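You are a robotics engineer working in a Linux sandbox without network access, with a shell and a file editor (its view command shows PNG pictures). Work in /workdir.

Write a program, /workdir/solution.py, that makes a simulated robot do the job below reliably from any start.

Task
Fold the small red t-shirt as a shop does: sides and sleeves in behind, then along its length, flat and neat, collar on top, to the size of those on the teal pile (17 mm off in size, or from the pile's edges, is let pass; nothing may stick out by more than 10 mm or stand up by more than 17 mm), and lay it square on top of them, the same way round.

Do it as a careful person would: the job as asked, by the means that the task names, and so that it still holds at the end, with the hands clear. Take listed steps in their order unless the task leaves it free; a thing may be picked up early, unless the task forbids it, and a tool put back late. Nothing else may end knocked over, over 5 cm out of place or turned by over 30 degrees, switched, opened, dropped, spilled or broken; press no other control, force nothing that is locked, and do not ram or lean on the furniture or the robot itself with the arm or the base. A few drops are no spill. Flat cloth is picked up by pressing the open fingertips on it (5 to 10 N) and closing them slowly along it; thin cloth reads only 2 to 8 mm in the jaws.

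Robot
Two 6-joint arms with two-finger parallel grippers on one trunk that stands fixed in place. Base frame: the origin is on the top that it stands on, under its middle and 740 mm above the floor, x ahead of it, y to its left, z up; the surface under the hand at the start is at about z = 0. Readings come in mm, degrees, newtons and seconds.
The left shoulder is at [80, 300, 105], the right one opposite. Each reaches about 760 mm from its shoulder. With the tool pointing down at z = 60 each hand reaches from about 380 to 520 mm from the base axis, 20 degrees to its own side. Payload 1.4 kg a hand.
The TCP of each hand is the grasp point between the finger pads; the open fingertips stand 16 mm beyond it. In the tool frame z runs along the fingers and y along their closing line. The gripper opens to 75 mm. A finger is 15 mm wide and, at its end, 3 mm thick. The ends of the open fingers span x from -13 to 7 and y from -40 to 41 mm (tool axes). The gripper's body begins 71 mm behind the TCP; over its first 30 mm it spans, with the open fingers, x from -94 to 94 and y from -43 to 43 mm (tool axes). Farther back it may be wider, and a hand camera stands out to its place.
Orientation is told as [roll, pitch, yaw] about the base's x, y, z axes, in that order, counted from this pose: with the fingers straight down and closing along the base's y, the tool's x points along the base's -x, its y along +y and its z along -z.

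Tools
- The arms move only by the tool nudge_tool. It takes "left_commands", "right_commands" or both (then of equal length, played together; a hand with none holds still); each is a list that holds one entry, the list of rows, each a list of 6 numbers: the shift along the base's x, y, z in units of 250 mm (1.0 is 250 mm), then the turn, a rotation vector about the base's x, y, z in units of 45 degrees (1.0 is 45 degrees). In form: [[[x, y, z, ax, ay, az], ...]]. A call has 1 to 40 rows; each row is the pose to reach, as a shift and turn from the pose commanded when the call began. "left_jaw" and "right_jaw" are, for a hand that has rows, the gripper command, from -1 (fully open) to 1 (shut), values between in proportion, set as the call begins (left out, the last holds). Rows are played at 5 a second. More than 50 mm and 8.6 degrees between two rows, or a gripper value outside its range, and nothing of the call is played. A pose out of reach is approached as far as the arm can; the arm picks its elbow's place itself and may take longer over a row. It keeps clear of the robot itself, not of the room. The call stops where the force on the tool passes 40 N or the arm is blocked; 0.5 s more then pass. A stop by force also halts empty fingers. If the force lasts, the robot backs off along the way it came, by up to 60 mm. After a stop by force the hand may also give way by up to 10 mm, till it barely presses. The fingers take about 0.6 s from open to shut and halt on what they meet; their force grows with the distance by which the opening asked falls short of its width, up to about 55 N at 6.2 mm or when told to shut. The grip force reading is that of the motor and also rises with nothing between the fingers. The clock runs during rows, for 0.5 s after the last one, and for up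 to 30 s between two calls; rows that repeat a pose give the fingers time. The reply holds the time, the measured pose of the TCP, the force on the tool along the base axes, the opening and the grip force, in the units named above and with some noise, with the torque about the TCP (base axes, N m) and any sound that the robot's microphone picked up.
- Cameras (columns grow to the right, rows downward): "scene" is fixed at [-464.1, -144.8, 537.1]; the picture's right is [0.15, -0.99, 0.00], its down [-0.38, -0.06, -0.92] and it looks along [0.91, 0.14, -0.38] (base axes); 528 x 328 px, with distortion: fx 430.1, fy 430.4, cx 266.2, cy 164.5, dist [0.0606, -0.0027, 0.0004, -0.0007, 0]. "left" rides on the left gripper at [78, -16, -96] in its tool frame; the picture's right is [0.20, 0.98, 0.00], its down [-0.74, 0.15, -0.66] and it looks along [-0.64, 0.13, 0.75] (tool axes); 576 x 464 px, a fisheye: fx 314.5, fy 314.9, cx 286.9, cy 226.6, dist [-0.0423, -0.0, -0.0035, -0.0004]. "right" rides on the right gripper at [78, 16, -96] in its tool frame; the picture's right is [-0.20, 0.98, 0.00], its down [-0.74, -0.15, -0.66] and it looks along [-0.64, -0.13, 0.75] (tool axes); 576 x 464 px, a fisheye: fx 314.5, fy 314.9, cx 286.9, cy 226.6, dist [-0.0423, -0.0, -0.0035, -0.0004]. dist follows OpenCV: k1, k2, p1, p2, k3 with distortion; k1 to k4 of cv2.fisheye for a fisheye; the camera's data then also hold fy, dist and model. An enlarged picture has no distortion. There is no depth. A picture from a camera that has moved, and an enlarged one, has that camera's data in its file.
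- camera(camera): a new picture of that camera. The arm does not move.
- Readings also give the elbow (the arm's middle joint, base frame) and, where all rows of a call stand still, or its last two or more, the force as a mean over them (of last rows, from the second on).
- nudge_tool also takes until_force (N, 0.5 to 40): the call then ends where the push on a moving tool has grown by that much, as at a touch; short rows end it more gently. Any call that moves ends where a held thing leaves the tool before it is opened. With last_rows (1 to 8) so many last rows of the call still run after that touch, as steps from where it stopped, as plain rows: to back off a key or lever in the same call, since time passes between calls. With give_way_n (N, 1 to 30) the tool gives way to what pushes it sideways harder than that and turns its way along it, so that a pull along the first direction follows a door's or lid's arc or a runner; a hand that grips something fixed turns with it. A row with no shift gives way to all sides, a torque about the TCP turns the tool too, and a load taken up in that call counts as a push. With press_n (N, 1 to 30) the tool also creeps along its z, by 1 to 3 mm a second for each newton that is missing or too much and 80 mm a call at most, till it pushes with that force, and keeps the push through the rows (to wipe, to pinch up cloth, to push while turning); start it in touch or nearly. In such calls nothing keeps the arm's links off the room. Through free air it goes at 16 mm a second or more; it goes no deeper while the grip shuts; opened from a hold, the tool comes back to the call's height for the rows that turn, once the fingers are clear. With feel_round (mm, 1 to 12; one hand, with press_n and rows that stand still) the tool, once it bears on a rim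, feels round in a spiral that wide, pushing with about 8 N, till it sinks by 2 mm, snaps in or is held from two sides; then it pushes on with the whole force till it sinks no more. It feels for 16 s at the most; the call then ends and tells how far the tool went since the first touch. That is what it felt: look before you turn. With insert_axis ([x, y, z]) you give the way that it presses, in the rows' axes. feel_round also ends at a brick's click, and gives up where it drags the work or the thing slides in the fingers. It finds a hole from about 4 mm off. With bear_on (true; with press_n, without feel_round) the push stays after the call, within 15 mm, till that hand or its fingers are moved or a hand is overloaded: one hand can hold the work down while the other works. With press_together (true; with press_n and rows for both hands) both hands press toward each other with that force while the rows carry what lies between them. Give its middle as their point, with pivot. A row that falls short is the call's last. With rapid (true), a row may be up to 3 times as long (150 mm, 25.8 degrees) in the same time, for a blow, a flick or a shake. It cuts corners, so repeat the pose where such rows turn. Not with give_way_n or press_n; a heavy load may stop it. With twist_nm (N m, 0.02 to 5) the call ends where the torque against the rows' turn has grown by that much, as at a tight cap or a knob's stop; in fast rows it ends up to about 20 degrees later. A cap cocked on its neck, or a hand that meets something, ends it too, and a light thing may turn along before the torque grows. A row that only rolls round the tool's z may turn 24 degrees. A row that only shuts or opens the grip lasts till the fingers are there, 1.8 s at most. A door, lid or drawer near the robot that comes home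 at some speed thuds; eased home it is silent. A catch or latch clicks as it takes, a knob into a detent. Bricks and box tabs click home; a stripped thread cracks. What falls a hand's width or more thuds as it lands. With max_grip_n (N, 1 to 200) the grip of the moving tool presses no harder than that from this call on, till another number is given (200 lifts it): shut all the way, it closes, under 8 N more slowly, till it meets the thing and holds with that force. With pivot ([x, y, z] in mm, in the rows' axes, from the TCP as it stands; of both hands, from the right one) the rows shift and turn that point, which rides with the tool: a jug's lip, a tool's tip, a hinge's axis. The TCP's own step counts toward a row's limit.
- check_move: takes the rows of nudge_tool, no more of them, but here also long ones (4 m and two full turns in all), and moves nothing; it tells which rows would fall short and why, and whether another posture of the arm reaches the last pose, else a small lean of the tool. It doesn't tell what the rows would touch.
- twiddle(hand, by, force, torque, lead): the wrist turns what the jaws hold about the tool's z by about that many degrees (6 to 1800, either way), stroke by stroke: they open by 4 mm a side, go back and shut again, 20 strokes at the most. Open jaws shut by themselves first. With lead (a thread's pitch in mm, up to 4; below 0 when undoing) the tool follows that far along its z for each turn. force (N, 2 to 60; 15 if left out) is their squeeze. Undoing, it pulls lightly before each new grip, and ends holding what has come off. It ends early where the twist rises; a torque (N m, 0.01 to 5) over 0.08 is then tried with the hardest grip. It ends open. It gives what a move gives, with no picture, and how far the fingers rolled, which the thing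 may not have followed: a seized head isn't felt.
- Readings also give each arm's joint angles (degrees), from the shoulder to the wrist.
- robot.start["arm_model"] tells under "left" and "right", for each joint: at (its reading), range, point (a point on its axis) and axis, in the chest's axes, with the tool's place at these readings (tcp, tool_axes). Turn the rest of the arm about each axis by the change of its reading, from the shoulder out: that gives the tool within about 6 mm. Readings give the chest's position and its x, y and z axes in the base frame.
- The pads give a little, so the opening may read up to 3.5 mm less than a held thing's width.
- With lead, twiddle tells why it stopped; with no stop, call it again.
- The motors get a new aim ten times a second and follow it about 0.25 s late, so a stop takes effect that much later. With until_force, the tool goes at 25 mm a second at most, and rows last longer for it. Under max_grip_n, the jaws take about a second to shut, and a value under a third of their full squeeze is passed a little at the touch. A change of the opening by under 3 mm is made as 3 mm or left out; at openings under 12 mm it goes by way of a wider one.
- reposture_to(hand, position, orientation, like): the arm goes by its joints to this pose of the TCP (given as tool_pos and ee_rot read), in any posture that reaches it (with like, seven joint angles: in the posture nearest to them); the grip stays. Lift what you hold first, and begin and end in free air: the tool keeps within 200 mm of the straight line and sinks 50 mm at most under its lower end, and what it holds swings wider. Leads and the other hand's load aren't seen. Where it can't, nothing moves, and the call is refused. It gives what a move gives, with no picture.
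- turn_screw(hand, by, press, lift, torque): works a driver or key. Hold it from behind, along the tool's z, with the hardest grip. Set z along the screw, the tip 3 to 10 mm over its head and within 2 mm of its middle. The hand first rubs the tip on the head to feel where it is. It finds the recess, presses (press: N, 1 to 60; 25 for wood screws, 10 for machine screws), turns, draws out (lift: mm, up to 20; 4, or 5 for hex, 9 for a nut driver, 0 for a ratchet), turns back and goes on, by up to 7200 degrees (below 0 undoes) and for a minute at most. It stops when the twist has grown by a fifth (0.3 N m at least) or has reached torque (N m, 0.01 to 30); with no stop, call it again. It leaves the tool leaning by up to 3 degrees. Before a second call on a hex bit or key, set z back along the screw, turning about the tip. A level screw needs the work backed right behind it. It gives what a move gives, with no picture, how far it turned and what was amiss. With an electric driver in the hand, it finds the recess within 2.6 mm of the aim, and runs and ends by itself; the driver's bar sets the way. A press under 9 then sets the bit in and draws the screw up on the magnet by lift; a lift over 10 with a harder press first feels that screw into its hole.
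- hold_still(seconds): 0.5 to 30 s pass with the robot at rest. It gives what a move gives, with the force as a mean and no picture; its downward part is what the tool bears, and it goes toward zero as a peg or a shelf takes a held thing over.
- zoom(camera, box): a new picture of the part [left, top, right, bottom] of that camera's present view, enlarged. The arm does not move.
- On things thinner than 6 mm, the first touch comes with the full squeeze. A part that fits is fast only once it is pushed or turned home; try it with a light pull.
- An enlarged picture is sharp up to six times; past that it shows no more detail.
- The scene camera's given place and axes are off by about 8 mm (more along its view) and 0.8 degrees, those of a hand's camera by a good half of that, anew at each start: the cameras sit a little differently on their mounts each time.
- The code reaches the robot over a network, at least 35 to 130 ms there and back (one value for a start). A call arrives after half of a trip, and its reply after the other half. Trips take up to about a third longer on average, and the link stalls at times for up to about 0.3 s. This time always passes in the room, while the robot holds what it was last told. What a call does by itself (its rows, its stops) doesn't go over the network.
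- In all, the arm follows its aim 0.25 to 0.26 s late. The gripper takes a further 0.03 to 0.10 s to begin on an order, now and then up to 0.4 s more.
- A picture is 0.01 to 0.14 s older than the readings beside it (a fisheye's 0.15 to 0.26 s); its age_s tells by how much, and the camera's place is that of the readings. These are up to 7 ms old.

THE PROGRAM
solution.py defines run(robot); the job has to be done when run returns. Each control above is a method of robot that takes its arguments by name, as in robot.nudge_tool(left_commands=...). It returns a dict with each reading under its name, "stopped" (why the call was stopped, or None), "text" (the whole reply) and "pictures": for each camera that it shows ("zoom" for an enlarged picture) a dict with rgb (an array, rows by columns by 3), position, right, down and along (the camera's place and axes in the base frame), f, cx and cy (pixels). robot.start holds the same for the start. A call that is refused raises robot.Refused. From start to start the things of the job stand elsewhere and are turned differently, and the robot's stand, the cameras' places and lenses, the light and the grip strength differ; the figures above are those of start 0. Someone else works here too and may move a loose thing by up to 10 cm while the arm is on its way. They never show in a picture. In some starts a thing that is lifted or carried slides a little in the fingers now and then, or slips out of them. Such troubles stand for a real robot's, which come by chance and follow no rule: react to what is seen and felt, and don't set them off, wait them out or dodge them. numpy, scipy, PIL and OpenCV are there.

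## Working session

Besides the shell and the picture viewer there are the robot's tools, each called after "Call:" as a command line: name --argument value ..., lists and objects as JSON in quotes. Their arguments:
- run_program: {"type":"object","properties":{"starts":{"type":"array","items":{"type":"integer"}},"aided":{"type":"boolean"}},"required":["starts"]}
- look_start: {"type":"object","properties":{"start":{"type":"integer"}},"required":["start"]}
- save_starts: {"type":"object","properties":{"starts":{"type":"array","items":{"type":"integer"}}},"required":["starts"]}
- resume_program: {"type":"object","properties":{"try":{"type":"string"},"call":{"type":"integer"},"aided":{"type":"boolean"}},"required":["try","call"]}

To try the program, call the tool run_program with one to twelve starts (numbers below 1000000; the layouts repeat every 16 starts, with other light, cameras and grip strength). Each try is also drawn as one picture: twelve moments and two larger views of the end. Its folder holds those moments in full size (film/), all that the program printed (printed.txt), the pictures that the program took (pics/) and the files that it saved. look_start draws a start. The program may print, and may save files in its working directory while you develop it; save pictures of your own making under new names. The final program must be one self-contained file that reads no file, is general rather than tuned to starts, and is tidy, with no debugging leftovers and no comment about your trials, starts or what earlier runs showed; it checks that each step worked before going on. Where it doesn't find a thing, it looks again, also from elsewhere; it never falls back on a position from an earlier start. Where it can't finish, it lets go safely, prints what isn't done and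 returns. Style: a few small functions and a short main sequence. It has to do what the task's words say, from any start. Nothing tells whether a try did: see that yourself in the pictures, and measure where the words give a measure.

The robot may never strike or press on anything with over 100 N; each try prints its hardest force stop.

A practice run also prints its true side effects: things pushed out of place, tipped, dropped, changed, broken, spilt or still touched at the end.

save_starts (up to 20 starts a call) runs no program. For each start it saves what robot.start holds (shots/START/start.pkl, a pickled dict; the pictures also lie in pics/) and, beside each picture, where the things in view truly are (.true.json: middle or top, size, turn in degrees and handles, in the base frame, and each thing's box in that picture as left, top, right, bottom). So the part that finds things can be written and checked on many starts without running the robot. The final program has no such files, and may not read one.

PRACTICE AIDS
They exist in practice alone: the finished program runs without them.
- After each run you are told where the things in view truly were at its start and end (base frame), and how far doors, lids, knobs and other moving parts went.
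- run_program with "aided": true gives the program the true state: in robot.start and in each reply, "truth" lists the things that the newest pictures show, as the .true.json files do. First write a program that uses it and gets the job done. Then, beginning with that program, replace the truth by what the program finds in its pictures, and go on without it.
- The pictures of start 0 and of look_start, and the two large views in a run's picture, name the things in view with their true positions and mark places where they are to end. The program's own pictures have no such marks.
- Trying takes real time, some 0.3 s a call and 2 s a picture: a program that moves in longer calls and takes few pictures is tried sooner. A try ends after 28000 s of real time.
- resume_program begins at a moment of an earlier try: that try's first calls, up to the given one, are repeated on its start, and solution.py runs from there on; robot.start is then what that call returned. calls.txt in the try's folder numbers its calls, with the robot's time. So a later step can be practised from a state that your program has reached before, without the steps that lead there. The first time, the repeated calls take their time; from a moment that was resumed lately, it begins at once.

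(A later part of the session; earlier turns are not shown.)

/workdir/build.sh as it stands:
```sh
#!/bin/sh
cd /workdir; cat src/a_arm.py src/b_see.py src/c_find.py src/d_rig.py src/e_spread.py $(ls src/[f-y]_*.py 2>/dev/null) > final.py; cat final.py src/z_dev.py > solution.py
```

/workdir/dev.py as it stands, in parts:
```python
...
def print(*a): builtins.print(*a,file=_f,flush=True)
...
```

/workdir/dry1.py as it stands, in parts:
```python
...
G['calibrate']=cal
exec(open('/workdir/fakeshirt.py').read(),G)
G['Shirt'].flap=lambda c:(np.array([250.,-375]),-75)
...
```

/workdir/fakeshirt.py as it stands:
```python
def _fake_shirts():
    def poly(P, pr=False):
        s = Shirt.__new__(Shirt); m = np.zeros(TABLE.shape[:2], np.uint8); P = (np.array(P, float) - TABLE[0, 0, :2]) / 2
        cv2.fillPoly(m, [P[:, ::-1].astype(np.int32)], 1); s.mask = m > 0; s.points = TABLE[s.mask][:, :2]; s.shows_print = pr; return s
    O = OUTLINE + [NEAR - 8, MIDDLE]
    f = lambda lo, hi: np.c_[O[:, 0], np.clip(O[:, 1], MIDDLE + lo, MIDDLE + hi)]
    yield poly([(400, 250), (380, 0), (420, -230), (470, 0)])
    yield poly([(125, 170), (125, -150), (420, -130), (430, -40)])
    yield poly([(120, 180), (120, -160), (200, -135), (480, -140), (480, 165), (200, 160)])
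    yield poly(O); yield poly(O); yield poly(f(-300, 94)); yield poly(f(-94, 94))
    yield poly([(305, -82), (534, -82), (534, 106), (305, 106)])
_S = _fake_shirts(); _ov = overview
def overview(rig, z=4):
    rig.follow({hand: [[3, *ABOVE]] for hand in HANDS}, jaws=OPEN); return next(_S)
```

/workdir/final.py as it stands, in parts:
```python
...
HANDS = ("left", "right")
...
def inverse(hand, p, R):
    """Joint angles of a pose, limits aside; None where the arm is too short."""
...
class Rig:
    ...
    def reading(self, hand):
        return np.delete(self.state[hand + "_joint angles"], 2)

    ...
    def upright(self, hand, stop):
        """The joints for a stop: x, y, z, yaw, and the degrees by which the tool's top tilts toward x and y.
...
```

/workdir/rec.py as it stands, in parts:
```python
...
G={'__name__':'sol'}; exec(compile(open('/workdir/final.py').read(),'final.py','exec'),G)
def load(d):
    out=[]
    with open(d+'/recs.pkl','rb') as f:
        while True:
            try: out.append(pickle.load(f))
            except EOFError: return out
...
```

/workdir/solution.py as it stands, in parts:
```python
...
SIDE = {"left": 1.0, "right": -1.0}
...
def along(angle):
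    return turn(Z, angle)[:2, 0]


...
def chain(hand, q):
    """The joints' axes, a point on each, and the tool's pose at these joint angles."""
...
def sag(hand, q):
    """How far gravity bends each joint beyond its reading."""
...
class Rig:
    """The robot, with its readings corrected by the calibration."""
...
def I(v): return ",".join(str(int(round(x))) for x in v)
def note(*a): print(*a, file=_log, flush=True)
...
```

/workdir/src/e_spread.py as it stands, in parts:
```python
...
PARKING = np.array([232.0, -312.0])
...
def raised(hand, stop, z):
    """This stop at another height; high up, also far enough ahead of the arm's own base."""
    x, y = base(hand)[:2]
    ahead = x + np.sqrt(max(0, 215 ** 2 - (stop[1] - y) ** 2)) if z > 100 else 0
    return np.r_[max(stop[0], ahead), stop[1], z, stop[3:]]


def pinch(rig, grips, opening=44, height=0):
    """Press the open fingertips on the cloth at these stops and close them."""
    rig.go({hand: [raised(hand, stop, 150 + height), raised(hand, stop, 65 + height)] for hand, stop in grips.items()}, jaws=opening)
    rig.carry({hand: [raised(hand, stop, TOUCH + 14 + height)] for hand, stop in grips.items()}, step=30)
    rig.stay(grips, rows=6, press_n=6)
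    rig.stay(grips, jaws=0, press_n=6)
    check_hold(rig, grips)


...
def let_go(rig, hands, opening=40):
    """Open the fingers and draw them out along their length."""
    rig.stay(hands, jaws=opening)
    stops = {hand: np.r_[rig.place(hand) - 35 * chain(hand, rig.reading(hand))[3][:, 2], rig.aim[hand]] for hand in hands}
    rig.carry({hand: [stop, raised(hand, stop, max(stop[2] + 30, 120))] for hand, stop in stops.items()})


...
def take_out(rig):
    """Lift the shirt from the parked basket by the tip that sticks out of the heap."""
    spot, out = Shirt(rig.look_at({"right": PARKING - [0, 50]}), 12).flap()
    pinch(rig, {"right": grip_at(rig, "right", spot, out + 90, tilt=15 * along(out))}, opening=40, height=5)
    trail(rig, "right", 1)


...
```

```bash
cd /workdir; python3 - <<'E'
p='src/e_spread.py'; s=open(p).read()
s=s.replace('''def pinch(rig''','''def aside(hand, stop):
    """A stop well above this one, on the hand's own side of the table."""
    return raised(hand, np.r_[stop[0], SIDE[hand] * max(SIDE[hand] * stop[1], 120), stop[2:4]], max(stop[2], 170))


def pinch(rig''')
s=s.replace("[raised(hand, stop, 150 + height), raised(hand, stop, 65 + height)]","[aside(hand, stop), raised(hand, stop, 110 + height), raised(hand, stop, 65 + height)]")
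s=s.replace("[stop, raised(hand, stop, max(stop[2] + 30, 120))]","[stop, raised(hand, stop, max(stop[2] + 20, 110)), aside(hand, stop)]")
s=s.replace("tilt=15 * along(out)","tilt=25 * along(out)")
open(p,'w').write(s)
p='fakeshirt.py'; s=open(p).read()
s=s.replace("(420, -130), (430, -40)","(390, -70), (430, 10)"); open(p,'w').write(s)
E
./build.sh; python3 dry1.py 8 1 | grep -v truth | cut -c1-150 | grep -A1 -E '!!|Error|Failed' | head -50
cat >> solution.py <<'E'
E
cat fakeshirt.py >> solution.py
cat >> solution.py <<'E'
SCENE=False
Rig.holds=lambda s,h: s.state[h+"_width"]<25
take_out=lambda rig: None
_sb=shift_basket
def shift_basket(rig,near,*a):
    if near is not PARKING: return _sb(rig,near,*a)
def follow2(self, routes, **o):
    try: _follow(self, routes, **o)
    except Failed as e: note("   !!FAILED", e)
    note("      want", *[I(chain(h, np.array(r[-1]) + sag(h, np.array(r[-1])) + self.errors[h][:6])[2]) for h, r in routes.items()])
_follow=Rig.follow; Rig.follow=follow2
E
```

```text
  !!hands 187
#97 t=209 real 0/10 fold/fold_hem/pinch/pinch n=27 | l 145,93,71 -1,-22,-92 F0,0,0 w40.0 g0 | r 145,-69,71 -1,-16,92 F0,0,0 w40.0 g0 
  !!hands 187
#98 t=210 real 0/10 fold/fold_hem/pinch/pinch n=2 | l 145,93,36 -1,-22,-92 F0,0,0 w40.0 g0 | r 145,-69,36 -1,-16,92 F0,0,0 w40.0 g0 
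  !!hands 188
#99 t=212 real 0/10 fold/fold_hem/pinch/pinch n=6 | l 145,93,36 -1,-22,-92 F0,0,0 w40.0 g0 | r 145,-69,36 -1,-16,92 F0,0,0 w40.0 g0 
  !!hands 188
#100 t=213 real 0/10 fold/fold_hem/pinch/pinch n=1 | l 145,93,36 -1,-22,-92 F0,0,0 w4.0 g50 | r 145,-69,36 -1,-16,92 F0,0,0 w4.0 g50 
  !!hands 161
#101 t=217 real 0/10 fold/fold_hem/turn_over n=19 | l 441,87,48 -15,-30,-94 F0,0,0 w4.0 g50 | r 439,-67,48 18,-29,92 F0,0,0 w4.0 g50 
  !!hands 161
#102 t=218 real 0/10 fold/fold_hem/turn_over n=1 | l 441,87,48 -15,-30,-94 F0,0,0 w4.0 g50 | r 439,-67,48 18,-29,92 F0,0,0 w4.0 g50 
  !!hands 161
#103 t=219 real 0/10 fold/fold_hem/turn_over/let_go n=1 | l 441,87,48 -15,-30,-94 F0,0,0 w28.0 g0 | r 439,-67,48 18,-29,92 F0,0,0 w28.0 g0 
```

Call:
run_program --starts '[0,1,4,6,7,8,12,15]' --aided true

```text
start 0: the program ran to its end; ended at 255 s after 112 calls; force stops 0; side effects: none; picture: runs/015_start0/film.png
truly, at the start (base frame, mm): small red t-shirt middle [280.0, -151.0, 43.0], its own corners (two of the hem, then the upper outer ends) [[295.0, -118.0, 8.0], [293.0, -178.0, 7.0], [319.0, -238.0, 7.0], [232.0, -107.0, 7.0]], the middle of its top edge [279.0, -184.0, 59.0], 17% lying open; shallow washing basket middle [285.0, -160.0, 28.0], turned 98.0 degrees; folded teal t-shirt middle [255.0, 566.0, 31.0], turned 121.0 degrees; folded teal t-shirt middle [253.0, 577.0, 10.0], turned 118.0 degrees
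truly, at the end (base frame, mm): small red t-shirt middle [217.0, -319.0, 41.0], its own corners (two of the hem, then the upper outer ends) [[238.0, -286.0, 8.0], [227.0, -345.0, 7.0], [241.0, -407.0, 7.0], [178.0, -263.0, 7.0]], the middle of its top edge [208.0, -356.0, 47.0], 17% lying open; shallow washing basket middle [221.0, -325.0, 28.0], turned 89.0 degrees

start 1: the program ran to its end; ended at 257 s after 112 calls; force stops 0; side effects: none; picture: runs/015_start1/film.png
truly, at the start (base frame, mm): small red t-shirt middle [274.0, -257.0, 43.0], its own corners (two of the hem, then the upper outer ends) [[289.0, -225.0, 8.0], [288.0, -284.0, 7.0], [314.0, -344.0, 7.0], [226.0, -214.0, 7.0]], the middle of its top edge [274.0, -291.0, 59.0], 16% lying open; folded teal t-shirt middle [290.0, 379.0, 31.0], turned 61.0 degrees; shallow washing basket middle [279.0, -267.0, 28.0], turned 99.0 degrees; folded teal t-shirt middle [297.0, 381.0, 10.0], turned 59.0 degrees
truly, at the end (base frame, mm): small red t-shirt middle [240.0, -305.0, 40.0], its own corners (two of the hem, then the upper outer ends) [[262.0, -271.0, 8.0], [252.0, -330.0, 7.0], [269.0, -392.0, 7.0], [201.0, -251.0, 7.0]], the middle of its top edge [232.0, -342.0, 46.0], 18% lying open; shallow washing basket middle [246.0, -311.0, 28.0], turned 91.0 degrees; folded teal t-shirt middle [290.0, 379.0, 31.0], turned 61.0 degrees

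start 4: the program ran to its end; ended at 36 s after 30 calls; force stops 0; side effects: none; picture: runs/015_start4/film.png
truly, at the start (base frame, mm): small red t-shirt middle [298.0, -172.0, 43.0], its own corners (two of the hem, then the upper outer ends) [[300.0, -136.0, 8.0], [321.0, -192.0, 7.0], [368.0, -238.0, 7.0], [237.0, -150.0, 7.0]], the middle of its top edge [311.0, -203.0, 59.0], 16% lying open; shallow washing basket middle [307.0, -179.0, 28.0], turned 121.0 degrees; folded teal t-shirt middle [213.0, 532.0, 31.0], turned 66.0 degrees; folded teal t-shirt middle [219.0, 534.0, 10.0], turned 63.0 degrees
truly, at the end (base frame, mm): small red t-shirt middle [298.0, -172.0, 43.0], its own corners (two of the hem, then the upper outer ends) [[300.0, -136.0, 8.0], [321.0, -192.0, 7.0], [368.0, -238.0, 7.0], [237.0, -150.0, 7.0]], the middle of its top edge [311.0, -203.0, 59.0], 16% lying open; folded teal t-shirt middle [213.0, 532.0, 31.0], turned 66.0 degrees; folded teal t-shirt middle [219.0, 534.0, 10.0], turned 63.0 degrees
EXC TypeError("'NoneType' object is not subscriptable")

start 6: the program ran to its end; ended at 248 s after 112 calls; force stops 0; side effects: none; picture: runs/015_start6/film.png
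truly, at the start (base frame, mm): small red t-shirt middle [339.0, -100.0, 43.0], its own corners (two of the hem, then the upper outer ends) [[369.0, -81.0, 8.0], [337.0, -131.0, 7.0], [328.0, -195.0, 7.0], [321.0, -38.0, 7.0]], the middle of its top edge [322.0, -129.0, 59.0], 16% lying open; shallow washing basket middle [339.0, -111.0, 28.0], turned 67.0 degrees; folded teal t-shirt middle [366.0, 617.0, 31.0], turned 105.0 degrees; folded teal t-shirt middle [363.0, 619.0, 10.0], turned 103.0 degrees
truly, at the end (base frame, mm): small red t-shirt middle [211.0, -315.0, 40.0], its own corners (two of the hem, then the upper outer ends) [[234.0, -281.0, 8.0], [223.0, -340.0, 7.0], [238.0, -403.0, 7.0], [173.0, -259.0, 7.0]], the middle of its top edge [203.0, -353.0, 45.0], 18% lying open; shallow washing basket middle [217.0, -321.0, 28.0], turned 89.0 degrees

start 7: the program ran to its end; ended at 36 s after 30 calls; force stops 0; side effects: none; picture: runs/015_start7/film.png
truly, at the start (base frame, mm): small red t-shirt middle [333.0, -99.0, 43.0], its own corners (two of the hem, then the upper outer ends) [[338.0, -63.0, 8.0], [355.0, -120.0, 7.0], [398.0, -169.0, 7.0], [274.0, -72.0, 7.0]], the middle of its top edge [344.0, -130.0, 59.0], 17% lying open; shallow washing basket middle [341.0, -106.0, 28.0], turned 116.0 degrees; folded teal t-shirt middle [229.0, 484.0, 31.0], turned 73.0 degrees; folded teal t-shirt middle [234.0, 491.0, 10.0], turned 70.0 degrees
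truly, at the end (base frame, mm): small red t-shirt middle [333.0, -99.0, 43.0], its own corners (two of the hem, then the upper outer ends) [[338.0, -63.0, 8.0], [355.0, -120.0, 7.0], [398.0, -169.0, 7.0], [274.0, -72.0, 7.0]], the middle of its top edge [344.0, -130.0, 59.0], 17% lying open; folded teal t-shirt middle [229.0, 484.0, 31.0], turned 73.0 degrees; folded teal t-shirt middle [234.0, 491.0, 10.0], turned 70.0 degrees
EXC TypeError("'NoneType' object is not subscriptable")

start 8: the program ran to its end; ended at 263 s after 112 calls; force stops 0; side effects: none; picture: runs/015_start8/film.png
truly, at the start (base frame, mm): small red t-shirt middle [308.0, -176.0, 43.0], its own corners (two of the hem, then the upper outer ends) [[308.0, -140.0, 8.0], [333.0, -194.0, 7.0], [382.0, -236.0, 7.0], [246.0, -158.0, 7.0]], the middle of its top edge [323.0, -206.0, 59.0], 17% lying open; shallow washing basket middle [317.0, -182.0, 28.0], turned 125.0 degrees; folded teal t-shirt middle [214.0, 612.0, 31.0], turned 108.0 degrees; folded teal t-shirt middle [212.0, 617.0, 10.0], turned 105.0 degrees
truly, at the end (base frame, mm): small red t-shirt middle [207.0, -317.0, 41.0], its own corners (two of the hem, then the upper outer ends) [[230.0, -285.0, 8.0], [216.0, -344.0, 7.0], [227.0, -407.0, 7.0], [171.0, -260.0, 7.0]], the middle of its top edge [197.0, -354.0, 48.0], 17% lying open

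start 12: the program ran to its end; ended at 34 s after 30 calls; force stops 0; side effects: none; picture: runs/015_start12/film.png
truly, at the start (base frame, mm): small red t-shirt middle [346.0, -98.0, 43.0], its own corners (two of the hem, then the upper outer ends) [[362.0, -66.0, 8.0], [359.0, -126.0, 7.0], [382.0, -186.0, 7.0], [299.0, -53.0, 7.0]], the middle of its top edge [344.0, -131.0, 59.0], 16% lying open; shallow washing basket middle [350.0, -107.0, 28.0], turned 97.0 degrees; folded teal t-shirt middle [245.0, 495.0, 31.0], turned 63.0 degrees; folded teal t-shirt middle [252.0, 497.0, 10.0], turned 60.0 degrees
truly, at the end (base frame, mm): small red t-shirt middle [346.0, -98.0, 43.0], its own corners (two of the hem, then the upper outer ends) [[362.0, -66.0, 8.0], [359.0, -126.0, 7.0], [382.0, -186.0, 7.0], [299.0, -53.0, 7.0]], the middle of its top edge [344.0, -131.0, 59.0], 16% lying open; folded teal t-shirt middle [245.0, 495.0, 31.0], turned 63.0 degrees; folded teal t-shirt middle [252.0, 497.0, 10.0], turned 60.0 degrees
EXC TypeError("'NoneType' object is not subscriptable")

start 15: the program ran to its end; ended at 236 s after 112 calls; force stops 0; side effects: none; picture: runs/015_start15/film.png
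truly, at the start (base frame, mm): small red t-shirt middle [385.0, -186.0, 43.0], its own corners (two of the hem, then the upper outer ends) [[389.0, -151.0, 8.0], [407.0, -208.0, 7.0], [450.0, -255.0, 7.0], [325.0, -161.0, 7.0]], the middle of its top edge [395.0, -218.0, 59.0], 17% lying open; shallow washing basket middle [393.0, -193.0, 28.0], turned 118.0 degrees; folded teal t-shirt middle [363.0, 583.0, 31.0], turned 78.0 degrees; folded teal t-shirt middle [366.0, 594.0, 10.0], turned 75.0 degrees
truly, at the end (base frame, mm): small red t-shirt middle [227.0, -307.0, 40.0], its own corners (two of the hem, then the upper outer ends) [[250.0, -275.0, 8.0], [234.0, -333.0, 7.0], [247.0, -396.0, 7.0], [191.0, -249.0, 7.0]], the middle of its top edge [216.0, -345.0, 45.0], 18% lying open; shallow washing basket middle [230.0, -313.0, 28.0], turned 87.0 degrees
```

```bash
cd /workdir; for s in 0 1 6 8 15; do echo == $s; grep -E 'FAILED|TEXT|Trace|stopped' runs/015_start$s/log.txt | cut -c1-260; done; grep -v truth runs/015_start1/log.txt | tail -n +22 | awk '/^#/{printf "\n%s",$0;next}{printf " %s",$0}' | sed -e 's/real [0-9\/]* //' -e 's/w[0-9.]* g[0-9]*//g' -e 's/  */ /g'| cut -c1-200 | tail -n 62
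```

```text
== 0
   TEXT ['left hand out of reach, approached as far as the arm can: row 25 (row 25: the arm would meet the other arm; short by 4.0 mm and 1.0 degrees)']
   TEXT ['right hand out of reach, approached as far as the arm can: row 26 (row 26: the arm would meet the other arm; short by 6.0 mm and 0.0 degrees)']
   TEXT ['left hand out of reach, approached as far as the arm can: row 1 (row 1: the arm would meet the other arm; short by 23.0 mm and 0.0 degrees)', 'right hand out of reach, approached as far as the arm can: row 1 (row 1: the arm would meet the other arm; 
   !!FAILED the left arm stopped short of [225. 145. 171.]
   TEXT ['left hand out of reach, approached as far as the arm can: row 1 (row 1: the arm would meet the other arm; short by 11.0 mm and 6.0 degrees)']
   !!FAILED the left arm stopped short of [315. 148. 411.]
   TEXT ['left hand out of reach, approached as far as the arm can: row 21 (row 21: the arm would meet the other arm; short by 6.0 mm and 1.0 degrees)']
   TEXT ['left hand out of reach, approached as far as the arm can: row 1 (row 1: the arm would meet the other arm; short by 14.0 mm and 1.0 degrees)']
   !!FAILED the left arm stopped short of [431. 219.  33.]
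   TEXT ['left hand out of reach, approached as far as the arm can: row 20 (row 20: the arm would meet the other arm; short by 15.0 mm and 0.0 degrees)']
#79 t=182 real 2/366 fold/fold_side/pinch/pinch/follow2 n=4 | l 168,-120,117 -6,-2,-6 F1,-2,0 w27.8 g0 | r 419,-204,113 -2,0,-21 F-1,0,-2 w28.1 g0 stopped in row 2 (left hand): the arm was blocked (arm near the other arm); the commanded pose is now the measure
   TEXT ['left hand out of reach, approached as far as the arm can: row 1 (row 1: the arm would meet the other arm; short by 13.0 mm and 2.0 degrees)', 'right hand out of reach, approached as far as the arm can: row 1 (row 1: the arm would meet the other arm; 
   !!FAILED stopped in row 2 (left hand): the arm was blocked (arm near the other arm); the commanded pose is now the measured one
== 1
   TEXT ['left hand out of reach, approached as far as the arm can: row 21 (row 21: the arm would meet the other arm; short by 7.0 mm and 1.0 degrees)', 'right hand out of reach, approached as far as the arm can: row 21 (row 21: the arm would meet the other ar
   !!FAILED the right arm stopped short of [158. 178.  73.]
   TEXT ['left hand out of reach, approached as far as the arm can: row 1 (row 1: the arm would meet the other arm; short by 11.0 mm and 1.0 degrees)', 'right hand out of reach, approached as far as the arm can: row 1 (row 1: the arm would meet the other arm; 
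   !!FAILED the left arm stopped short of [426. 233.  33.]
   TEXT ['the right forearm leant on something, up to 9 N']
   TEXT ['left hand out of reach, approached as far as the arm can: row 21 (row 21: the arm would meet the other arm; short by 4.0 mm and 3.0 degrees)']
   !!FAILED the left arm stopped short of [147.  89.  72.]
== 6
   TEXT ['left hand out of reach, approached as far as the arm can: row 24 (row 24: the arm would meet the other arm; short by 8.0 mm and 1.0 degrees)']
   TEXT ['right hand out of reach, approached as far as the arm can: row 26 (row 26: the arm would meet the other arm; short by 4.0 mm and 0.0 degrees)']
   TEXT ['right hand out of reach, approached as far as the arm can: row 1 (row 1: the arm would meet the other arm; short by 23.0 mm and 0.0 degrees)']
   !!FAILED the left arm stopped short of [219. 144. 173.]
   TEXT ['left hand out of reach, approached as far as the arm can: row 1 (row 1: the arm would meet the other arm; short by 6.0 mm and 4.0 degrees)']
   !!FAILED the left arm stopped short of [315. 148. 411.]
   TEXT ['left hand out of reach, approached as far as the arm can: row 20 (row 20: the arm would meet the other arm; short by 6.0 mm and 0.0 degrees)']
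#79 t=179 real 1/450 fold/fold_side/pinch/pinch/follow2 n=4 | l 162,-123,115 -4,-3,-4 F0,-2,1 w38.5 g0 | r 423,-202,115 -2,2,-25 F0,0,0 w37.4 g0 stopped in row 1 (left hand): the arm was blocked (arm near the other arm); the commanded pose is now the measured 
   TEXT ['left hand out of reach, approached as far as the arm can: row 1 (row 1: the arm would meet the other arm; short by 12.0 mm and 2.0 degrees)', 'right hand out of reach, approached as far as the arm can: row 1 (row 1: the arm would meet the other arm; 
   !!FAILED stopped in row 1 (left hand): the arm was blocked (arm near the other arm); the commanded pose is now the measured one
== 8
== 15
   TEXT ['left hand out of reach, approached as far as the arm can: row 26 (row 26: the arm would meet the other arm; short by 9.0 mm and 1.0 degrees)']
   TEXT ['right hand out of reach, approached as far as the arm can: row 27 (row 27: the arm would meet the other arm; short by 16.0 mm and 0.0 degrees)']
   TEXT ['left hand out of reach, approached as far as the arm can: row 27 (row 27: the arm would meet the other arm; short by 8.0 mm and 1.0 degrees)', 'right hand out of reach, approached as far as the arm can: row 27 (row 27: the arm would meet the other ar
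   !!FAILED the left arm stopped short of [440. 216.  71.]
#70 t=163 real 2/382 fold/fold_side/pinch/pinch/follow2 n=7 | l 423,226,140 7,-2,-75 F0,0,-1 w38.1 g0 | r 188,52,159 -1,-8,87 F0,1,1 w38.1 g0 stopped in row 1 (left hand): the arm was blocked (arm near the other arm); the commanded pose is now the measured one
   TEXT ['left hand out of reach, approached as far as the arm can: row 1 (row 1: the arm would meet the other arm; short by 9.0 mm and 1.0 degrees)', 'right hand out of reach, approached as far as the arm can: row 1 (row 1: the arm would meet the other arm; s
   !!FAILED stopped in row 1 (left hand): the arm was blocked (arm near the other arm); the commanded pose is now the measured one
   TEXT ['left hand out of reach, approached as far as the arm can: row 10 (row 10: the arm would meet the other arm; short by 14.0 mm and 1.0 degrees)']
   !!FAILED the left arm stopped short of [427. -38.  44.]
   TEXT ['left hand out of reach, approached as far as the arm can: row 1 (row 1: the arm would meet the other arm; short by 4.0 mm and 2.0 degrees)']
   !!FAILED the left arm stopped short of [427. -38.  44.]
   TEXT ['left hand out of reach, approached as far as the arm can: row 1 (row 1: the arm would meet the other arm; short by 6.0 mm and 3.0 degrees)']
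   !!FAILED the left arm stopped short of [428. 112. 178.]
   TEXT ['right hand out of reach, approached as far as the arm can: row 1 (row 1: the arm would meet the other arm; short by 5.0 mm and 2.0 degrees)']
   !!FAILED the left arm stopped short of [315. 148. 411.]
   TEXT ['right hand out of reach, approached as far as the arm can: row 1 (row 1: the arm would meet the other arm; short by 44.0 mm and 3.0 degrees)']
   !!FAILED the left arm stopped short of [ 159. -153.   72.]
   TEXT ['left hand out of reach, approached as far as the arm can: row 7 (row 7: the arm would meet the other arm; short by 24.0 mm and 0.0 degrees)', 'right hand out of reach, approached as far as the arm can: row 7 (row 7: the arm would meet the other arm; 
   !!FAILED the left arm stopped short of [ 159. -153.   36.]
   TEXT ['left hand out of reach, approached as far as the arm can: row 1 (row 1: the arm would meet the other arm; short by 19.0 mm and 2.0 degrees)', 'right hand out of reach, approached as far as the arm can: row 1 (row 1: the arm would meet the other arm; 
   !!FAILED the left arm stopped short of [159. -51.  36.]
#83 t=180 real 1/405 fold/fold_side/turn_over/follow2 n=10 | l 345,72,91 4,-2,-95 F1,-1,2 w0.0 g44 | r 237,-6,27 1,-2,67 F0,0,0 w0.0 g44 stopped in row 1 (left hand): the arm was blocked (arm near the other arm); the commanded pose is now the measured one
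   TEXT ['left hand out of reach, approached as far as the arm can: row 1 (row 1: the arm would meet the other arm; short by 5.0 mm and 4.0 degrees)', 'right hand out of reach, approached as far as the arm can: row 1 (row 1: the arm would meet the other arm; s
   !!FAILED stopped in row 1 (left hand): the arm was blocked (arm near the other arm); the commanded pose is now the measured one
#85 t=182 real 1/407 fold/fold_side/turn_over/let_go/follow2 n=14 | l 345,73,91 4,-2,-95 F0,0,0 w27.9 g0 | r 237,-6,27 1,-2,67 F0,0,0 w27.9 g0 stopped in row 1 (left hand): the arm was blocked (arm near the other arm); the commanded pose is now the measured on
   TEXT ['left hand out of reach, approached as far as the arm can: row 1 (row 1: the arm would meet the other arm; short by 2.0 mm and 4.0 degrees)', 'right hand out of reach, approached as far as the arm can: row 1 (row 1: the arm would meet the other arm; s
   !!FAILED stopped in row 1 (left hand): the arm was blocked (arm near the other arm); the commanded pose is now the measured one
   TEXT ['left hand out of reach, approached as far as the arm can: row 1 (row 1: the arm would meet the other arm; short by 5.0 mm and 3.0 degrees)', 'right hand out of reach, approached as far as the arm can: row 1 (row 1: the arm would meet the other arm; s
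   !!FAILED the left arm stopped short of [315. 148. 411.]
   TEXT ['left hand out of reach, approached as far as the arm can: row 1 (row 1: the arm would meet the other arm; short by 37.0 mm and 1.0 degrees)']
   !!FAILED the left arm stopped short of [151.  76.  77.]
#88 t=186 real 1/413 fold/fold_hem/pinch/pinch/follow2 n=12 | l 341,76,98 4,-6,-91 F-2,2,-1 w39.9 g0 | r 226,-24,61 2,-5,73 F-1,-3,-1 w39.6 g0 stopped in row 3 (left hand): the arm was blocked (arm near the other arm); the commanded pose is now the measured on
   TEXT ['left hand out of reach, approached as far as the arm can: row 2 (row 2: the arm would meet the other arm; short by 3.0 mm and 3.0 degrees)', 'right hand out of reach, approached as far as the arm can: row 2 (row 2: the arm would meet the other arm; s
   !!FAILED stopped in row 3 (left hand): the arm was blocked (arm near the other arm); the commanded pose is now the measured one
#91 t=190 real 2/418 fold/fold_hem/turn_over/follow2 n=19 | l 343,75,76 4,-6,-92 F-2,2,-1 w0.0 g44 | r 227,-22,40 2,-6,73 F-1,-2,0 w0.0 g44 stopped in row 2 (left hand): the arm was blocked (arm near the other arm); the commanded pose is now the measured one
   TEXT ['left hand out of reach, approached as far as the arm can: row 2 (row 2: the arm would meet the other arm; short by 4.0 mm and 3.0 degrees)', 'right hand out of reach, approached as far as the arm can: row 2 (row 2: the arm would meet the other arm; s
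   !!FAILED stopped in row 2 (left hand): the arm was blocked (arm near the other arm); the commanded pose is now the measured one
   TEXT ['right hand out of reach, approached as far as the arm can: row 2 (row 2: the arm would meet the other arm; short by 7.0 mm and 8.0 degrees)']
   !!FAILED the left arm stopped short of [453.  73.  51.]
   TEXT ['right hand out of reach, approached as far as the arm can: row 1 (row 1: the arm would meet the other arm; short by 4.0 mm and 5.0 degrees)']
   !!FAILED the left arm stopped short of [363. 105. 176.]
#47 t=82 spread/lay_by_tips/lay_out/let_go n=1 | l 144,157,81 -5,3,-90 F0,0,0 | r 138,-136,79 -3,-4,95 F0,0,0 
#48 t=83 spread/lay_by_tips/lay_out/let_go/follow2 n=4 | l 217,157,169 -2,-3,-90 F0,0,0 | r 200,-140,169 -4,-4,95 F-2,0,-2 want 219,155,170 202,-139,170
#49 t=89 spread/overview/follow2 n=23 | l 315,145,399 -47,28,59 F0,0,-1 | r 316,-153,400 47,28,-59 F1,2,2 want 315,145,404 313,-154,401
#50 t=95 spread/lay_by_tips/pinch/pinch/follow2 n=26 | l 136,150,69 -4,11,-61 F0,2,0 | r 411,6,69 4,-11,21 F-8,-7,-3 want 134,153,65 412,4,65
#51 t=96 spread/lay_by_tips/pinch/pinch/follow2 n=2 | l 134,153,31 -4,11,-61 F0,0,1 | r 412,3,31 2,-8,21 F-1,0,0 want 134,153,30 412,4,30
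#52 t=98 spread/lay_by_tips/pinch/pinch n=6 | l 133,154,21 -4,11,-61 F1,-3,6 | r 414,6,15 2,-9,21 F4,3,3 
#53 t=99 spread/lay_by_tips/pinch/pinch n=1 | l 129,152,20 -5,11,-60 F0,-2,9 | r 413,3,14 1,-8,21 F-5,-4,1 
#54 t=106 spread/lay_by_tips/lay_out/move/follow2 n=32 | l 639,182,406 81,-8,-101 F0,0,1 | r 640,-154,401 78,11,-78 F-8,-1,-8 want 640,180,410 640,-156,410
#55 t=113 spread/lay_by_tips/lay_out/move/follow2 n=27 | l 144,159,73 -4,0,-92 F-1,0,1 | r 140,-130,79 6,0,-48 F0,0,2 want 140,157,75 140,-133,75
#56 t=114 spread/lay_by_tips/lay_out/let_go n=1 | l 144,160,73 -4,0,-92 F0,0,0 | r 140,-130,79 6,0,-48 F-1,0,0 
#57 t=115 spread/lay_by_tips/lay_out/let_go/follow2 n=5 | l 221,160,167 -2,-2,-92 F-2,1,-3 | r 195,-133,168 6,0,-59 F-2,-2,-3 want 223,160,170 195,-133,170
#58 t=121 spread/overview/follow2 n=23 | l 315,145,403 -47,28,59 F-1,-2,-4 | r 312,-155,400 46,29,-59 F-1,1,-4 want 315,145,404 313,-154,401 FIT 0.42 479,13 -180 hem 480,13 -180 False 110796
#59 t=128 spread/lay_by_hem/pinch/pinch/follow2 n=27 | l 472,141,74 0,-3,-91 F-1,-1,1 | r 470,-116,69 -5,-2,95 F-2,-1,0 want 470,140,65 470,-116,65
#60 t=129 spread/lay_by_hem/pinch/pinch/follow2 n=2 | l 468,139,24 0,-3,-91 F7,-3,0 | r 470,-116,22 -5,-1,95 F4,2,0 want 470,140,30 470,-116,30
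#61 t=131 spread/lay_by_hem/pinch/pinch n=6 | l 469,139,14 0,-3,-91 F4,-1,4 | r 472,-115,12 -6,-2,95 F2,1,2 
#62 t=132 spread/lay_by_hem/pinch/pinch n=1 | l 463,139,13 -1,-3,-91 F1,-1,3 | r 469,-117,12 -5,-2,95 F-1,0,1 
#63 t=137 spread/lay_by_hem/lay_out/move/follow2 n=21 | l 641,149,400 80,-12,-104 F-5,0,-2 | r 646,-125,399 -86,-14,106 F2,2,0 want 640,152,410 640,-128,410
#64 t=143 spread/lay_by_hem/lay_out/move/follow2 n=27 | l 147,153,33 -4,0,-92 F0,2,0 | r 138,-128,38 -4,-4,95 F1,3,0 want 140,152,30 140,-128,30
#65 t=144 spread/lay_by_hem/lay_out/let_go n=1 | l 146,152,33 -3,0,-92 F0,0,1 | r 138,-130,37 -4,-5,95 F1,1,0 
#66 t=146 spread/lay_by_hem/lay_out/let_go/follow2 n=5 | l 219,153,170 -2,-3,-91 F0,0,1 | r 193,-133,171 -4,-4,95 F-2,-1,-2 want 216,152,170 195,-133,170
#67 t=152 spread/overview/follow2 n=23 | l 314,145,400 -47,28,59 F-2,-3,-4 | r 316,-153,397 47,28,-59 F-1,0,-5 want 315,145,404 313,-154,401 FIT 0.96 131,13 0 hem 134,13 0 False 138788
#68 t=154 fold/overview/follow2 n=1 | l 314,145,406 -48,28,58 F-1,0,-2 | r 315,-156,403 48,28,-59 F1,-1,2 want 315,145,404 313,-154,401
#69 t=159 fold/fold_side/pinch/pinch/follow2 n=23 | l 421,230,121 -5,0,19 F-1,0,-1 | r 173,135,127 11,-5,4 F-2,-6,-2 TEXT ['left hand out of reach, approached as far as the arm can: row 21 (row 21: th
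#70 t=160 fold/fold_side/pinch/pinch/follow2 n=5 | l 422,230,114 -4,0,19 F-1,1,0 | r 174,138,117 10,-4,4 F-1,-7,-3 TEXT ['left hand out of reach, approached as far as the arm can: row 1 (row 1: the ar
#71 t=161 fold/fold_side/pinch/pinch n=6 | l 423,229,95 -4,0,18 F1,1,1 | r 175,141,97 9,-4,4 F1,2,2 
#72 t=162 fold/fold_side/pinch/pinch n=1 | l 423,230,94 -4,0,19 F4,0,1 | r 174,141,97 9,-4,4 F0,-1,0 
#73 t=166 fold/fold_side/turn_over/follow2 n=17 | l 421,-4,34 10,-20,22 F-7,8,-2 | r 163,73,32 39,-9,1 F1,2,0 want 421,-2,34 164,72,34
#74 t=167 fold/fold_side/turn_over/follow2 n=1 | l 420,-1,30 11,-21,22 F1,0,1 | r 162,73,34 40,-9,1 F2,5,0 want 421,-2,34 164,72,34
#75 t=168 fold/fold_side/turn_over/let_go n=1 | l 420,-2,30 11,-21,22 F0,-2,1 | r 162,73,33 40,-9,1 F0,1,0 
#76 t=171 fold/fold_side/turn_over/let_go/follow2 n=8 | l 411,119,168 -10,-6,18 F-4,2,-3 | r 176,-122,173 4,-4,4 F-3,-3,-2 want 411,120,170 177,-120,170
#77 t=174 fold/overview/follow2 n=13 | l 315,146,407 -48,28,58 F-2,0,-4 | r 316,-154,399 47,28,-58 F2,0,4 want 315,145,404 313,-154,401 SIDE shift -2 line 96
#78 t=179 fold/fold_side/pinch/pinch/follow2 n=22 | l 161,-137,66 -3,3,-2 F4,-7,2 | r 421,-206,66 2,-5,-17 F3,0,1 TEXT ['the right forearm leant on something, up to 9 N'] want 162,-135,65 421,-205,65
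#79 t=180 fold/fold_side/pinch/pinch/follow2 n=2 | l 161,-134,31 -3,3,-2 F1,-3,2 | r 423,-203,33 2,-6,-17 F0,0,2 want 162,-135,30 421,-205,30
#80 t=182 fold/fold_side/pinch/pinch n=6 | l 161,-135,21 -3,3,-2 F0,-3,5 | r 424,-203,14 2,-5,-17 F-3,0,0 
#81 t=183 fold/fold_side/pinch/pinch n=1 | l 161,-136,21 -3,3,-2 F-1,0,4 | r 425,-203,13 2,-5,-16 F4,0,0 
#82 t=188 fold/fold_side/turn_over/follow2 n=16 | l 163,-48,22 -37,0,-4 F1,-2,0 | r 422,14,33 -4,-27,-23 F2,2,0 want 162,-50,34 423,16,34
#83 t=188 fold/fold_side/turn_over/follow2 n=1 | l 163,-49,32 -38,-1,-4 F0,0,-2 | r 423,16,32 -4,-27,-23 F-4,-6,-1 want 162,-50,34 423,16,34
#84 t=189 fold/fold_side/turn_over/let_go n=1 | l 163,-49,33 -38,-1,-4 F0,0,-1 | r 423,17,33 -4,-27,-24 F-2,-4,-2 
#85 t=191 fold/fold_side/turn_over/let_go/follow2 n=8 | l 178,118,172 -4,2,-2 F-2,1,-2 | r 411,-117,167 9,-12,-18 F6,3,4 want 178,120,170 409,-120,170
#86 t=195 fold/overview/follow2 n=13 | l 315,145,400 -47,28,58 F1,0,-1 | r 311,-157,399 47,28,-59 F3,0,4 want 315,145,404 313,-154,401 WIDTH ['96,-94', '97,-93', '98,-92', '99,-91', '99,-91']
#87 t=200 fold/fold_hem/pinch/pinch/follow2 n=28 | l 183,117,188 -6,-7,-72 F1,-1,0 | r 182,-118,187 0,-9,79 F-2,-3,-2 TEXT ['left hand out of reach, approached as far as the arm can: row 21 (row 21: t
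#88 t=203 fold/fold_hem/pinch/pinch/follow2 n=10 | l 148,95,39 0,-24,-93 F1,0,2 | r 145,-68,36 -6,-26,98 F1,1,2 want 145,93,36 145,-69,36
#89 t=204 fold/fold_hem/pinch/pinch n=6 | l 147,88,23 0,-24,-93 F1,0,1 | r 146,-61,21 -6,-26,98 F1,-2,4 
#90 t=206 fold/fold_hem/pinch/pinch n=1 | l 146,88,21 0,-25,-93 F0,0,2 | r 143,-60,20 -5,-26,98 F0,-1,5 
#91 t=210 fold/fold_hem/turn_over/follow2 n=19 | l 440,86,46 -15,-33,-93 F-8,2,-2 | r 439,-67,42 9,-31,99 F0,0,0 want 441,87,48 439,-67,48
#92 t=211 fold/fold_hem/turn_over/follow2 n=1 | l 441,86,48 -15,-34,-92 F-10,2,-2 | r 440,-68,50 8,-32,100 F-4,0,-1 want 441,87,48 439,-67,48
#93 t=212 fold/fold_hem/turn_over/let_go n=1 | l 442,87,48 -15,-34,-92 F-2,1,-1 | r 440,-68,51 8,-32,100 F-1,-1,0 
#94 t=214 fold/fold_hem/turn_over/let_go/follow2 n=8 | l 452,119,169 11,-8,-94 F7,-4,4 | r 459,-114,166 -15,-6,96 F-6,-5,-5 want 452,120,170 448,-120,170
#95 t=221 stack/look_at/follow2 n=32 | l 305,472,404 -47,28,125 F1,0,0 want 305,471,404
#97 t=227 stack/overview/follow2 n=23 | l 315,144,406 -48,29,59 F2,2,2 | r 304,-160,404 49,28,-58 F2,0,6 want 315,145,404 313,-154,401 SIZE 172,404,-91,99 pile 289,373 -31 210,185
#98 t=230 stack/pinch/pinch/follow2 n=11 | l 321,16,78 -7,14,63 F2,-2,2 want 319,12,75
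#99 t=231 stack/pinch/pinch/follow2 n=2 | l 318,12,40 -6,14,63 F-4,2,0 want 319,12,40
#100 t=233 stack/pinch/pinch n=6 | l 318,6,22 -6,14,63 F0,0,1 
#101 t=234 stack/pinch/pinch n=1 | l 318,6,19 -6,14,63 F0,0,1 
#102 t=237 stack/follow2 n=14 | l 427,10,292 -28,21,65 F-4,1,-5 want 429,11,300
#103 t=243 stack/follow2 n=23 | l 172,446,297 -7,-37,60 F0,0,0 want 173,443,290
#104 t=247 stack/follow2 n=19 | l 374,321,77 15,1,59 F-1,-1,0 want 375,322,76
#105 t=248 stack/follow2 n=1 | l 376,320,76 14,1,59 F4,2,1 want 375,322,76
#106 t=249 stack/let_go n=1 | l 377,321,75 14,1,59 F1,0,0 
#107 t=250 stack/let_go/follow2 n=4 | l 385,316,164 -5,-1,58 F-1,0,-1 want 385,317,170
#108 t=254 stack/look_at/follow2 n=15 | l 307,470,405 -48,28,124 F0,-1,-2 want 306,469,404
#110 t=257 follow2 n=10 | l 315,149,404 -48,28,59 F1,0,-1 | r 310,-155,401 48,29,-59 F-1,0,-2 want 315,145,404 313,-154,401
```

```bash
cd /workdir; cat final.py > solution.py; cat >> solution.py <<'E'

import os, pickle
def pts(hand, q):
    _, P, p, R = chain(hand, q)
    return np.vstack([np.linspace(a, b, 6) for a, b in zip([P[0] - [0, 0, 100], P[1], P[2], P[3], P[4]], [P[1], P[2], P[3], P[4], p])])
def run(robot):
    rng = np.random.default_rng(int(os.getcwd().split("start")[-1])); rig = Rig(robot); out = []
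    home = {h: chain(h, rig.reading(h))[2:] for h in HANDS}
    while len(out) < 300:
        q = {}
        try:
            for h in HANDS:
                q[h] = rig.upright(h, (rng.uniform(120, 480), SIDE[h] * rng.uniform(-180, 260), rng.choice([16, 40, 110, 200]), rng.uniform(-150, 150), *rng.normal(0, 10, 2)))
        except Failed: continue
        d = np.linalg.norm(pts("left", q["left"])[:, None] - pts("right", q["right"]), axis=2).min()
        P = {h: chain(h, q[h])[2:] for h in HANDS}
        if not 100 < d < 200 or P["left"][0][1] < P["right"][0][1] - 20: continue
        rows = {h + "_commands": [[np.r_[(P[h][0] - home[h][0]) / 250, Rotation.from_matrix(P[h][1] @ home[h][1].T).as_rotvec(degrees=True) / 45].tolist()]] for h in HANDS}
        try: r = robot.check_move(**rows)
        except robot.Refused as e: r = dict(text="REF " + str(e))
        out.append((q, rows, r["text"], {k: v for k, v in r.items() if k not in ("text", "pictures")}))
    pickle.dump((home, out), open("probe.pkl", "wb"))
E
```

```text
(no output)
```

Call:
run_program --starts '[0,1,6,8]' --aided true

```text
start 0: the program ran to its end; ended at 35 s after 300 calls; force stops 0; side effects: none; picture: runs/016_start0/film.png
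truly, at the start (base frame, mm): small red t-shirt middle [280.0, -151.0, 43.0], its own corners (two of the hem, then the upper outer ends) [[295.0, -118.0, 8.0], [293.0, -178.0, 7.0], [319.0, -238.0, 7.0], [232.0, -107.0, 7.0]], the middle of its top edge [279.0, -184.0, 59.0], 17% lying open; shallow washing basket middle [285.0, -160.0, 28.0], turned 98.0 degrees; folded teal t-shirt middle [255.0, 566.0, 31.0], turned 121.0 degrees; folded teal t-shirt middle [253.0, 577.0, 10.0], turned 118.0 degrees
truly, at the end (base frame, mm): small red t-shirt middle [280.0, -151.0, 43.0], its own corners (two of the hem, then the upper outer ends) [[295.0, -118.0, 8.0], [293.0, -178.0, 7.0], [319.0, -238.0, 7.0], [232.0, -107.0, 7.0]], the middle of its top edge [279.0, -184.0, 59.0], 17% lying open; shallow washing basket middle [285.0, -160.0, 28.0], turned 98.0 degrees; folded teal t-shirt middle [255.0, 566.0, 31.0], turned 121.0 degrees; folded teal t-shirt middle [253.0, 577.0, 10.0], turned 118.0 degrees

start 1: the program ran to its end; ended at 27 s after 300 calls; force stops 0; side effects: none; picture: runs/016_start1/film.png
truly, at the start (base frame, mm): small red t-shirt middle [274.0, -257.0, 43.0], its own corners (two of the hem, then the upper outer ends) [[289.0, -225.0, 8.0], [288.0, -284.0, 7.0], [314.0, -344.0, 7.0], [226.0, -214.0, 7.0]], the middle of its top edge [274.0, -291.0, 59.0], 16% lying open; folded teal t-shirt middle [290.0, 379.0, 31.0], turned 61.0 degrees; shallow washing basket middle [279.0, -267.0, 28.0], turned 99.0 degrees; folded teal t-shirt middle [297.0, 381.0, 10.0], turned 59.0 degrees
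truly, at the end (base frame, mm): small red t-shirt middle [274.0, -257.0, 43.0], its own corners (two of the hem, then the upper outer ends) [[289.0, -225.0, 8.0], [288.0, -284.0, 7.0], [314.0, -344.0, 7.0], [226.0, -214.0, 7.0]], the middle of its top edge [274.0, -291.0, 59.0], 16% lying open; folded teal t-shirt middle [290.0, 379.0, 31.0], turned 61.0 degrees; shallow washing basket middle [279.0, -267.0, 28.0], turned 99.0 degrees; folded teal t-shirt middle [297.0, 381.0, 10.0], turned 59.0 degrees

start 6: the program ran to its end; ended at 20 s after 300 calls; force stops 0; side effects: none; picture: runs/016_start6/film.png
truly, at the start (base frame, mm): small red t-shirt middle [339.0, -100.0, 43.0], its own corners (two of the hem, then the upper outer ends) [[369.0, -81.0, 8.0], [337.0, -131.0, 7.0], [328.0, -195.0, 7.0], [321.0, -38.0, 7.0]], the middle of its top edge [322.0, -129.0, 59.0], 16% lying open; shallow washing basket middle [339.0, -111.0, 28.0], turned 67.0 degrees; folded teal t-shirt middle [366.0, 617.0, 31.0], turned 105.0 degrees; folded teal t-shirt middle [363.0, 619.0, 10.0], turned 103.0 degrees
truly, at the end (base frame, mm): small red t-shirt middle [339.0, -100.0, 43.0], its own corners (two of the hem, then the upper outer ends) [[369.0, -81.0, 8.0], [337.0, -131.0, 7.0], [328.0, -195.0, 7.0], [321.0, -38.0, 7.0]], the middle of its top edge [322.0, -129.0, 59.0], 16% lying open; shallow washing basket middle [339.0, -111.0, 28.0], turned 67.0 degrees; folded teal t-shirt middle [366.0, 617.0, 31.0], turned 105.0 degrees; folded teal t-shirt middle [363.0, 619.0, 10.0], turned 103.0 degrees

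start 8: the program ran to its end; ended at 48 s after 300 calls; force stops 0; side effects: none; picture: runs/016_start8/film.png
truly, at the start (base frame, mm): small red t-shirt middle [308.0, -176.0, 43.0], its own corners (two of the hem, then the upper outer ends) [[308.0, -140.0, 8.0], [333.0, -194.0, 7.0], [382.0, -236.0, 7.0], [246.0, -158.0, 7.0]], the middle of its top edge [323.0, -206.0, 59.0], 17% lying open; shallow washing basket middle [317.0, -182.0, 28.0], turned 125.0 degrees; folded teal t-shirt middle [214.0, 612.0, 31.0], turned 108.0 degrees; folded teal t-shirt middle [212.0, 617.0, 10.0], turned 105.0 degrees
truly, at the end (base frame, mm): small red t-shirt middle [308.0, -176.0, 43.0], its own corners (two of the hem, then the upper outer ends) [[308.0, -140.0, 8.0], [333.0, -194.0, 7.0], [382.0, -236.0, 7.0], [246.0, -158.0, 7.0]], the middle of its top edge [323.0, -206.0, 59.0], 17% lying open; shallow washing basket middle [317.0, -182.0, 28.0], turned 125.0 degrees; folded teal t-shirt middle [214.0, 612.0, 31.0], turned 108.0 degrees; folded teal t-shirt middle [212.0, 617.0, 10.0], turned 105.0 degrees
```

```bash
cd /workdir; cat > t9.py <<'E'
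from rec import *
import re,collections
globals().update({k:v for k,v in G.items() if not k.startswith('__') and k not in('load','photo','top')})
D=[]
for s in (0,1,6,8):
    home,out=pickle.load(open(f'runs/016_start{s}/probe.pkl','rb'))
    D+=[(s,home,*o) for o in out]
for d in D[:4]: print(d[4][:500],list(d[5]))
print(collections.Counter(re.sub(r'[-\d.]+','#',d[4])[:150] for d in D).most_common(12))
E
python3 t9.py
```

```text
every row is in reach ['stopped', 'every row is in reach', 'truth']
every row is in reach ['stopped', 'every row is in reach', 'truth']
every row is in reach ['stopped', 'every row is in reach', 'truth']
left hand would fall short: row 1 (row 1: the arm would meet the other arm; short by 99.0 mm and 27.0 degrees; another posture of the arm reaches the last pose)
right hand would fall short: row 1 (row 1: the arm would meet the other arm; short by 103.0 mm and 43.0 degrees; another posture of the arm reaches the last pose) ['stopped', 'left hand would fall short', 'right hand would fall short', 'truth']
[('every row is in reach', 878), ('left hand would fall short: row # (row #: the arm would meet the other arm; short by # mm and # degrees; another posture of the arm reaches the last p', 244), ('right hand would fall short: row # (row #: the arm would meet the other arm; short by # mm and # degrees; another posture of the arm reaches the last ', 48), ("right hand would fall short: row # (row #: the arm would meet the robot's body; short by # mm and # degrees; no clear posture reaches the last pose fr", 12), ('left hand would fall short: row # (row #: the arm would meet the other arm; short by # mm and # degrees; no clear posture reaches the last pose from h', 6), ("left hand would fall short: row # (row #: the arm would meet the robot's body; short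 by # mm and # degrees; no clear posture reaches the last pose fro", 6), ('left hand would fall short: row # (row #: joint # at its end (# is at the shoulder); short by # mm and # degrees; another posture of the arm reaches t', 3), ('right hand would fall short: row # (row #: joint # at its end (# is at the shoulder); short by # mm and # degrees; another posture of the arm reaches ', 2), ('right hand would fall short: row # (row #: the arm would meet the other arm; short by # mm and # degrees; no clear posture reaches the last pose from ', 1)]
```

```bash
cd /workdir; cat > t10.py <<'E'
from rec import *
from scipy.optimize import minimize
globals().update({k:v for k,v in G.items() if not k.startswith('__') and k not in('load','photo','top')})
NAMES=['upper','elbow','fore','p3','wrist','mid','cam','tcp','bar']
def parts(hand,q):
    _,P,p,R=chain(hand,q); L=lambda a,b:np.linspace(a,b,7)
    return np.array([L(P[1],P[2]),L(P[2],P[2]),L(P[2],P[3]),L(P[3],P[4]),L(P[4],P[4]+R@[0,0,30]),L(p-R@[0,0,130],p-R@[0,0,70]),L(p+R@[78,0,-96],p+R@[78,0,-96]),L(p-R@[0,0,60],p),L(p+R@[-70,0,-86],p+R@[70,0,-86])])
def dist(ql,qr):
    a,b=parts('left',ql),parts('right',qr); return np.linalg.norm(a[:,None,:,None]-b[None,:,None],axis=-1).min((2,3))
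if __name__=='__main__':
  X_,y=[],[]
  for s in (0,1,6,8):
    home,out=pickle.load(open(f'runs/016_start{s}/probe.pkl','rb'))
    for q,rows,text,_ in out:
        if 'body' in text or 'joint' in text: continue
        d=[]
        for t in (.6,.7,.8,.9,1):
            qq=[]
            for h in HANDS:
                r=np.array(rows[h+'_commands'][0][0])*t; qq.append(inverse(h,home[h][0]+r[:3]*250,Rotation.from_rotvec(r[3:]*45,degrees=True).as_matrix()@home[h][1]))
            if all(x is not None for x in qq): d.append(dist(*qq))
        X_.append(np.min(d,0)); y.append('other arm' in text)
  X_,y=np.array(X_),np.array(y)
  def gap(r,T=3): g=(X_-r[:,None]-r[None]).reshape(len(y),-1); m=g.min(1); return m-T*np.log(np.exp(-(g-m[:,None])/T).sum(1))
  f=lambda r:np.logaddexp(0,gap(r)*np.where(y,1,-1)/4).sum()
  r=minimize(f,np.full(9,55.)).x; g=gap(r,.01); print(dict(zip(NAMES,r.round())),f(r),'err',((g<0)!=y).mean(),np.sort(g[y])[-8:].round(),np.sort(g[~y])[:8].round())
  G_=(X_-r[:,None]-r[None]).reshape(len(y),-1).argmin(1)[y]
  import collections; print(collections.Counter(tuple(sorted((NAMES[k//9],NAMES[k%9]))) for k in G_).most_common(10)); np.save('v/radii.npy',r)
E
python3 t10.py
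```

```text
{'upper': np.float64(47.0), 'elbow': np.float64(83.0), 'fore': np.float64(47.0), 'p3': np.float64(64.0), 'wrist': np.float64(71.0), 'mid': np.float64(-41.0), 'cam': np.float64(-135.0), 'tcp': np.float64(36.0), 'bar': np.float64(13.0)} 651.5770095956216 err 0.1622769753610875 [32. 34. 34. 37. 38. 40. 42. 49.] [-43. -34. -33. -31. -28. -27. -27. -22.]
[(('p3', 'wrist'), 88), (('bar', 'wrist'), 64), (('wrist', 'wrist'), 57), (('bar', 'p3'), 27), (('elbow', 'wrist'), 20), (('tcp', 'wrist'), 18), (('elbow', 'p3'), 13), (('fore', 'wrist'), 5), (('bar', 'elbow'), 3), (('upper', 'wrist'), 2)]
```

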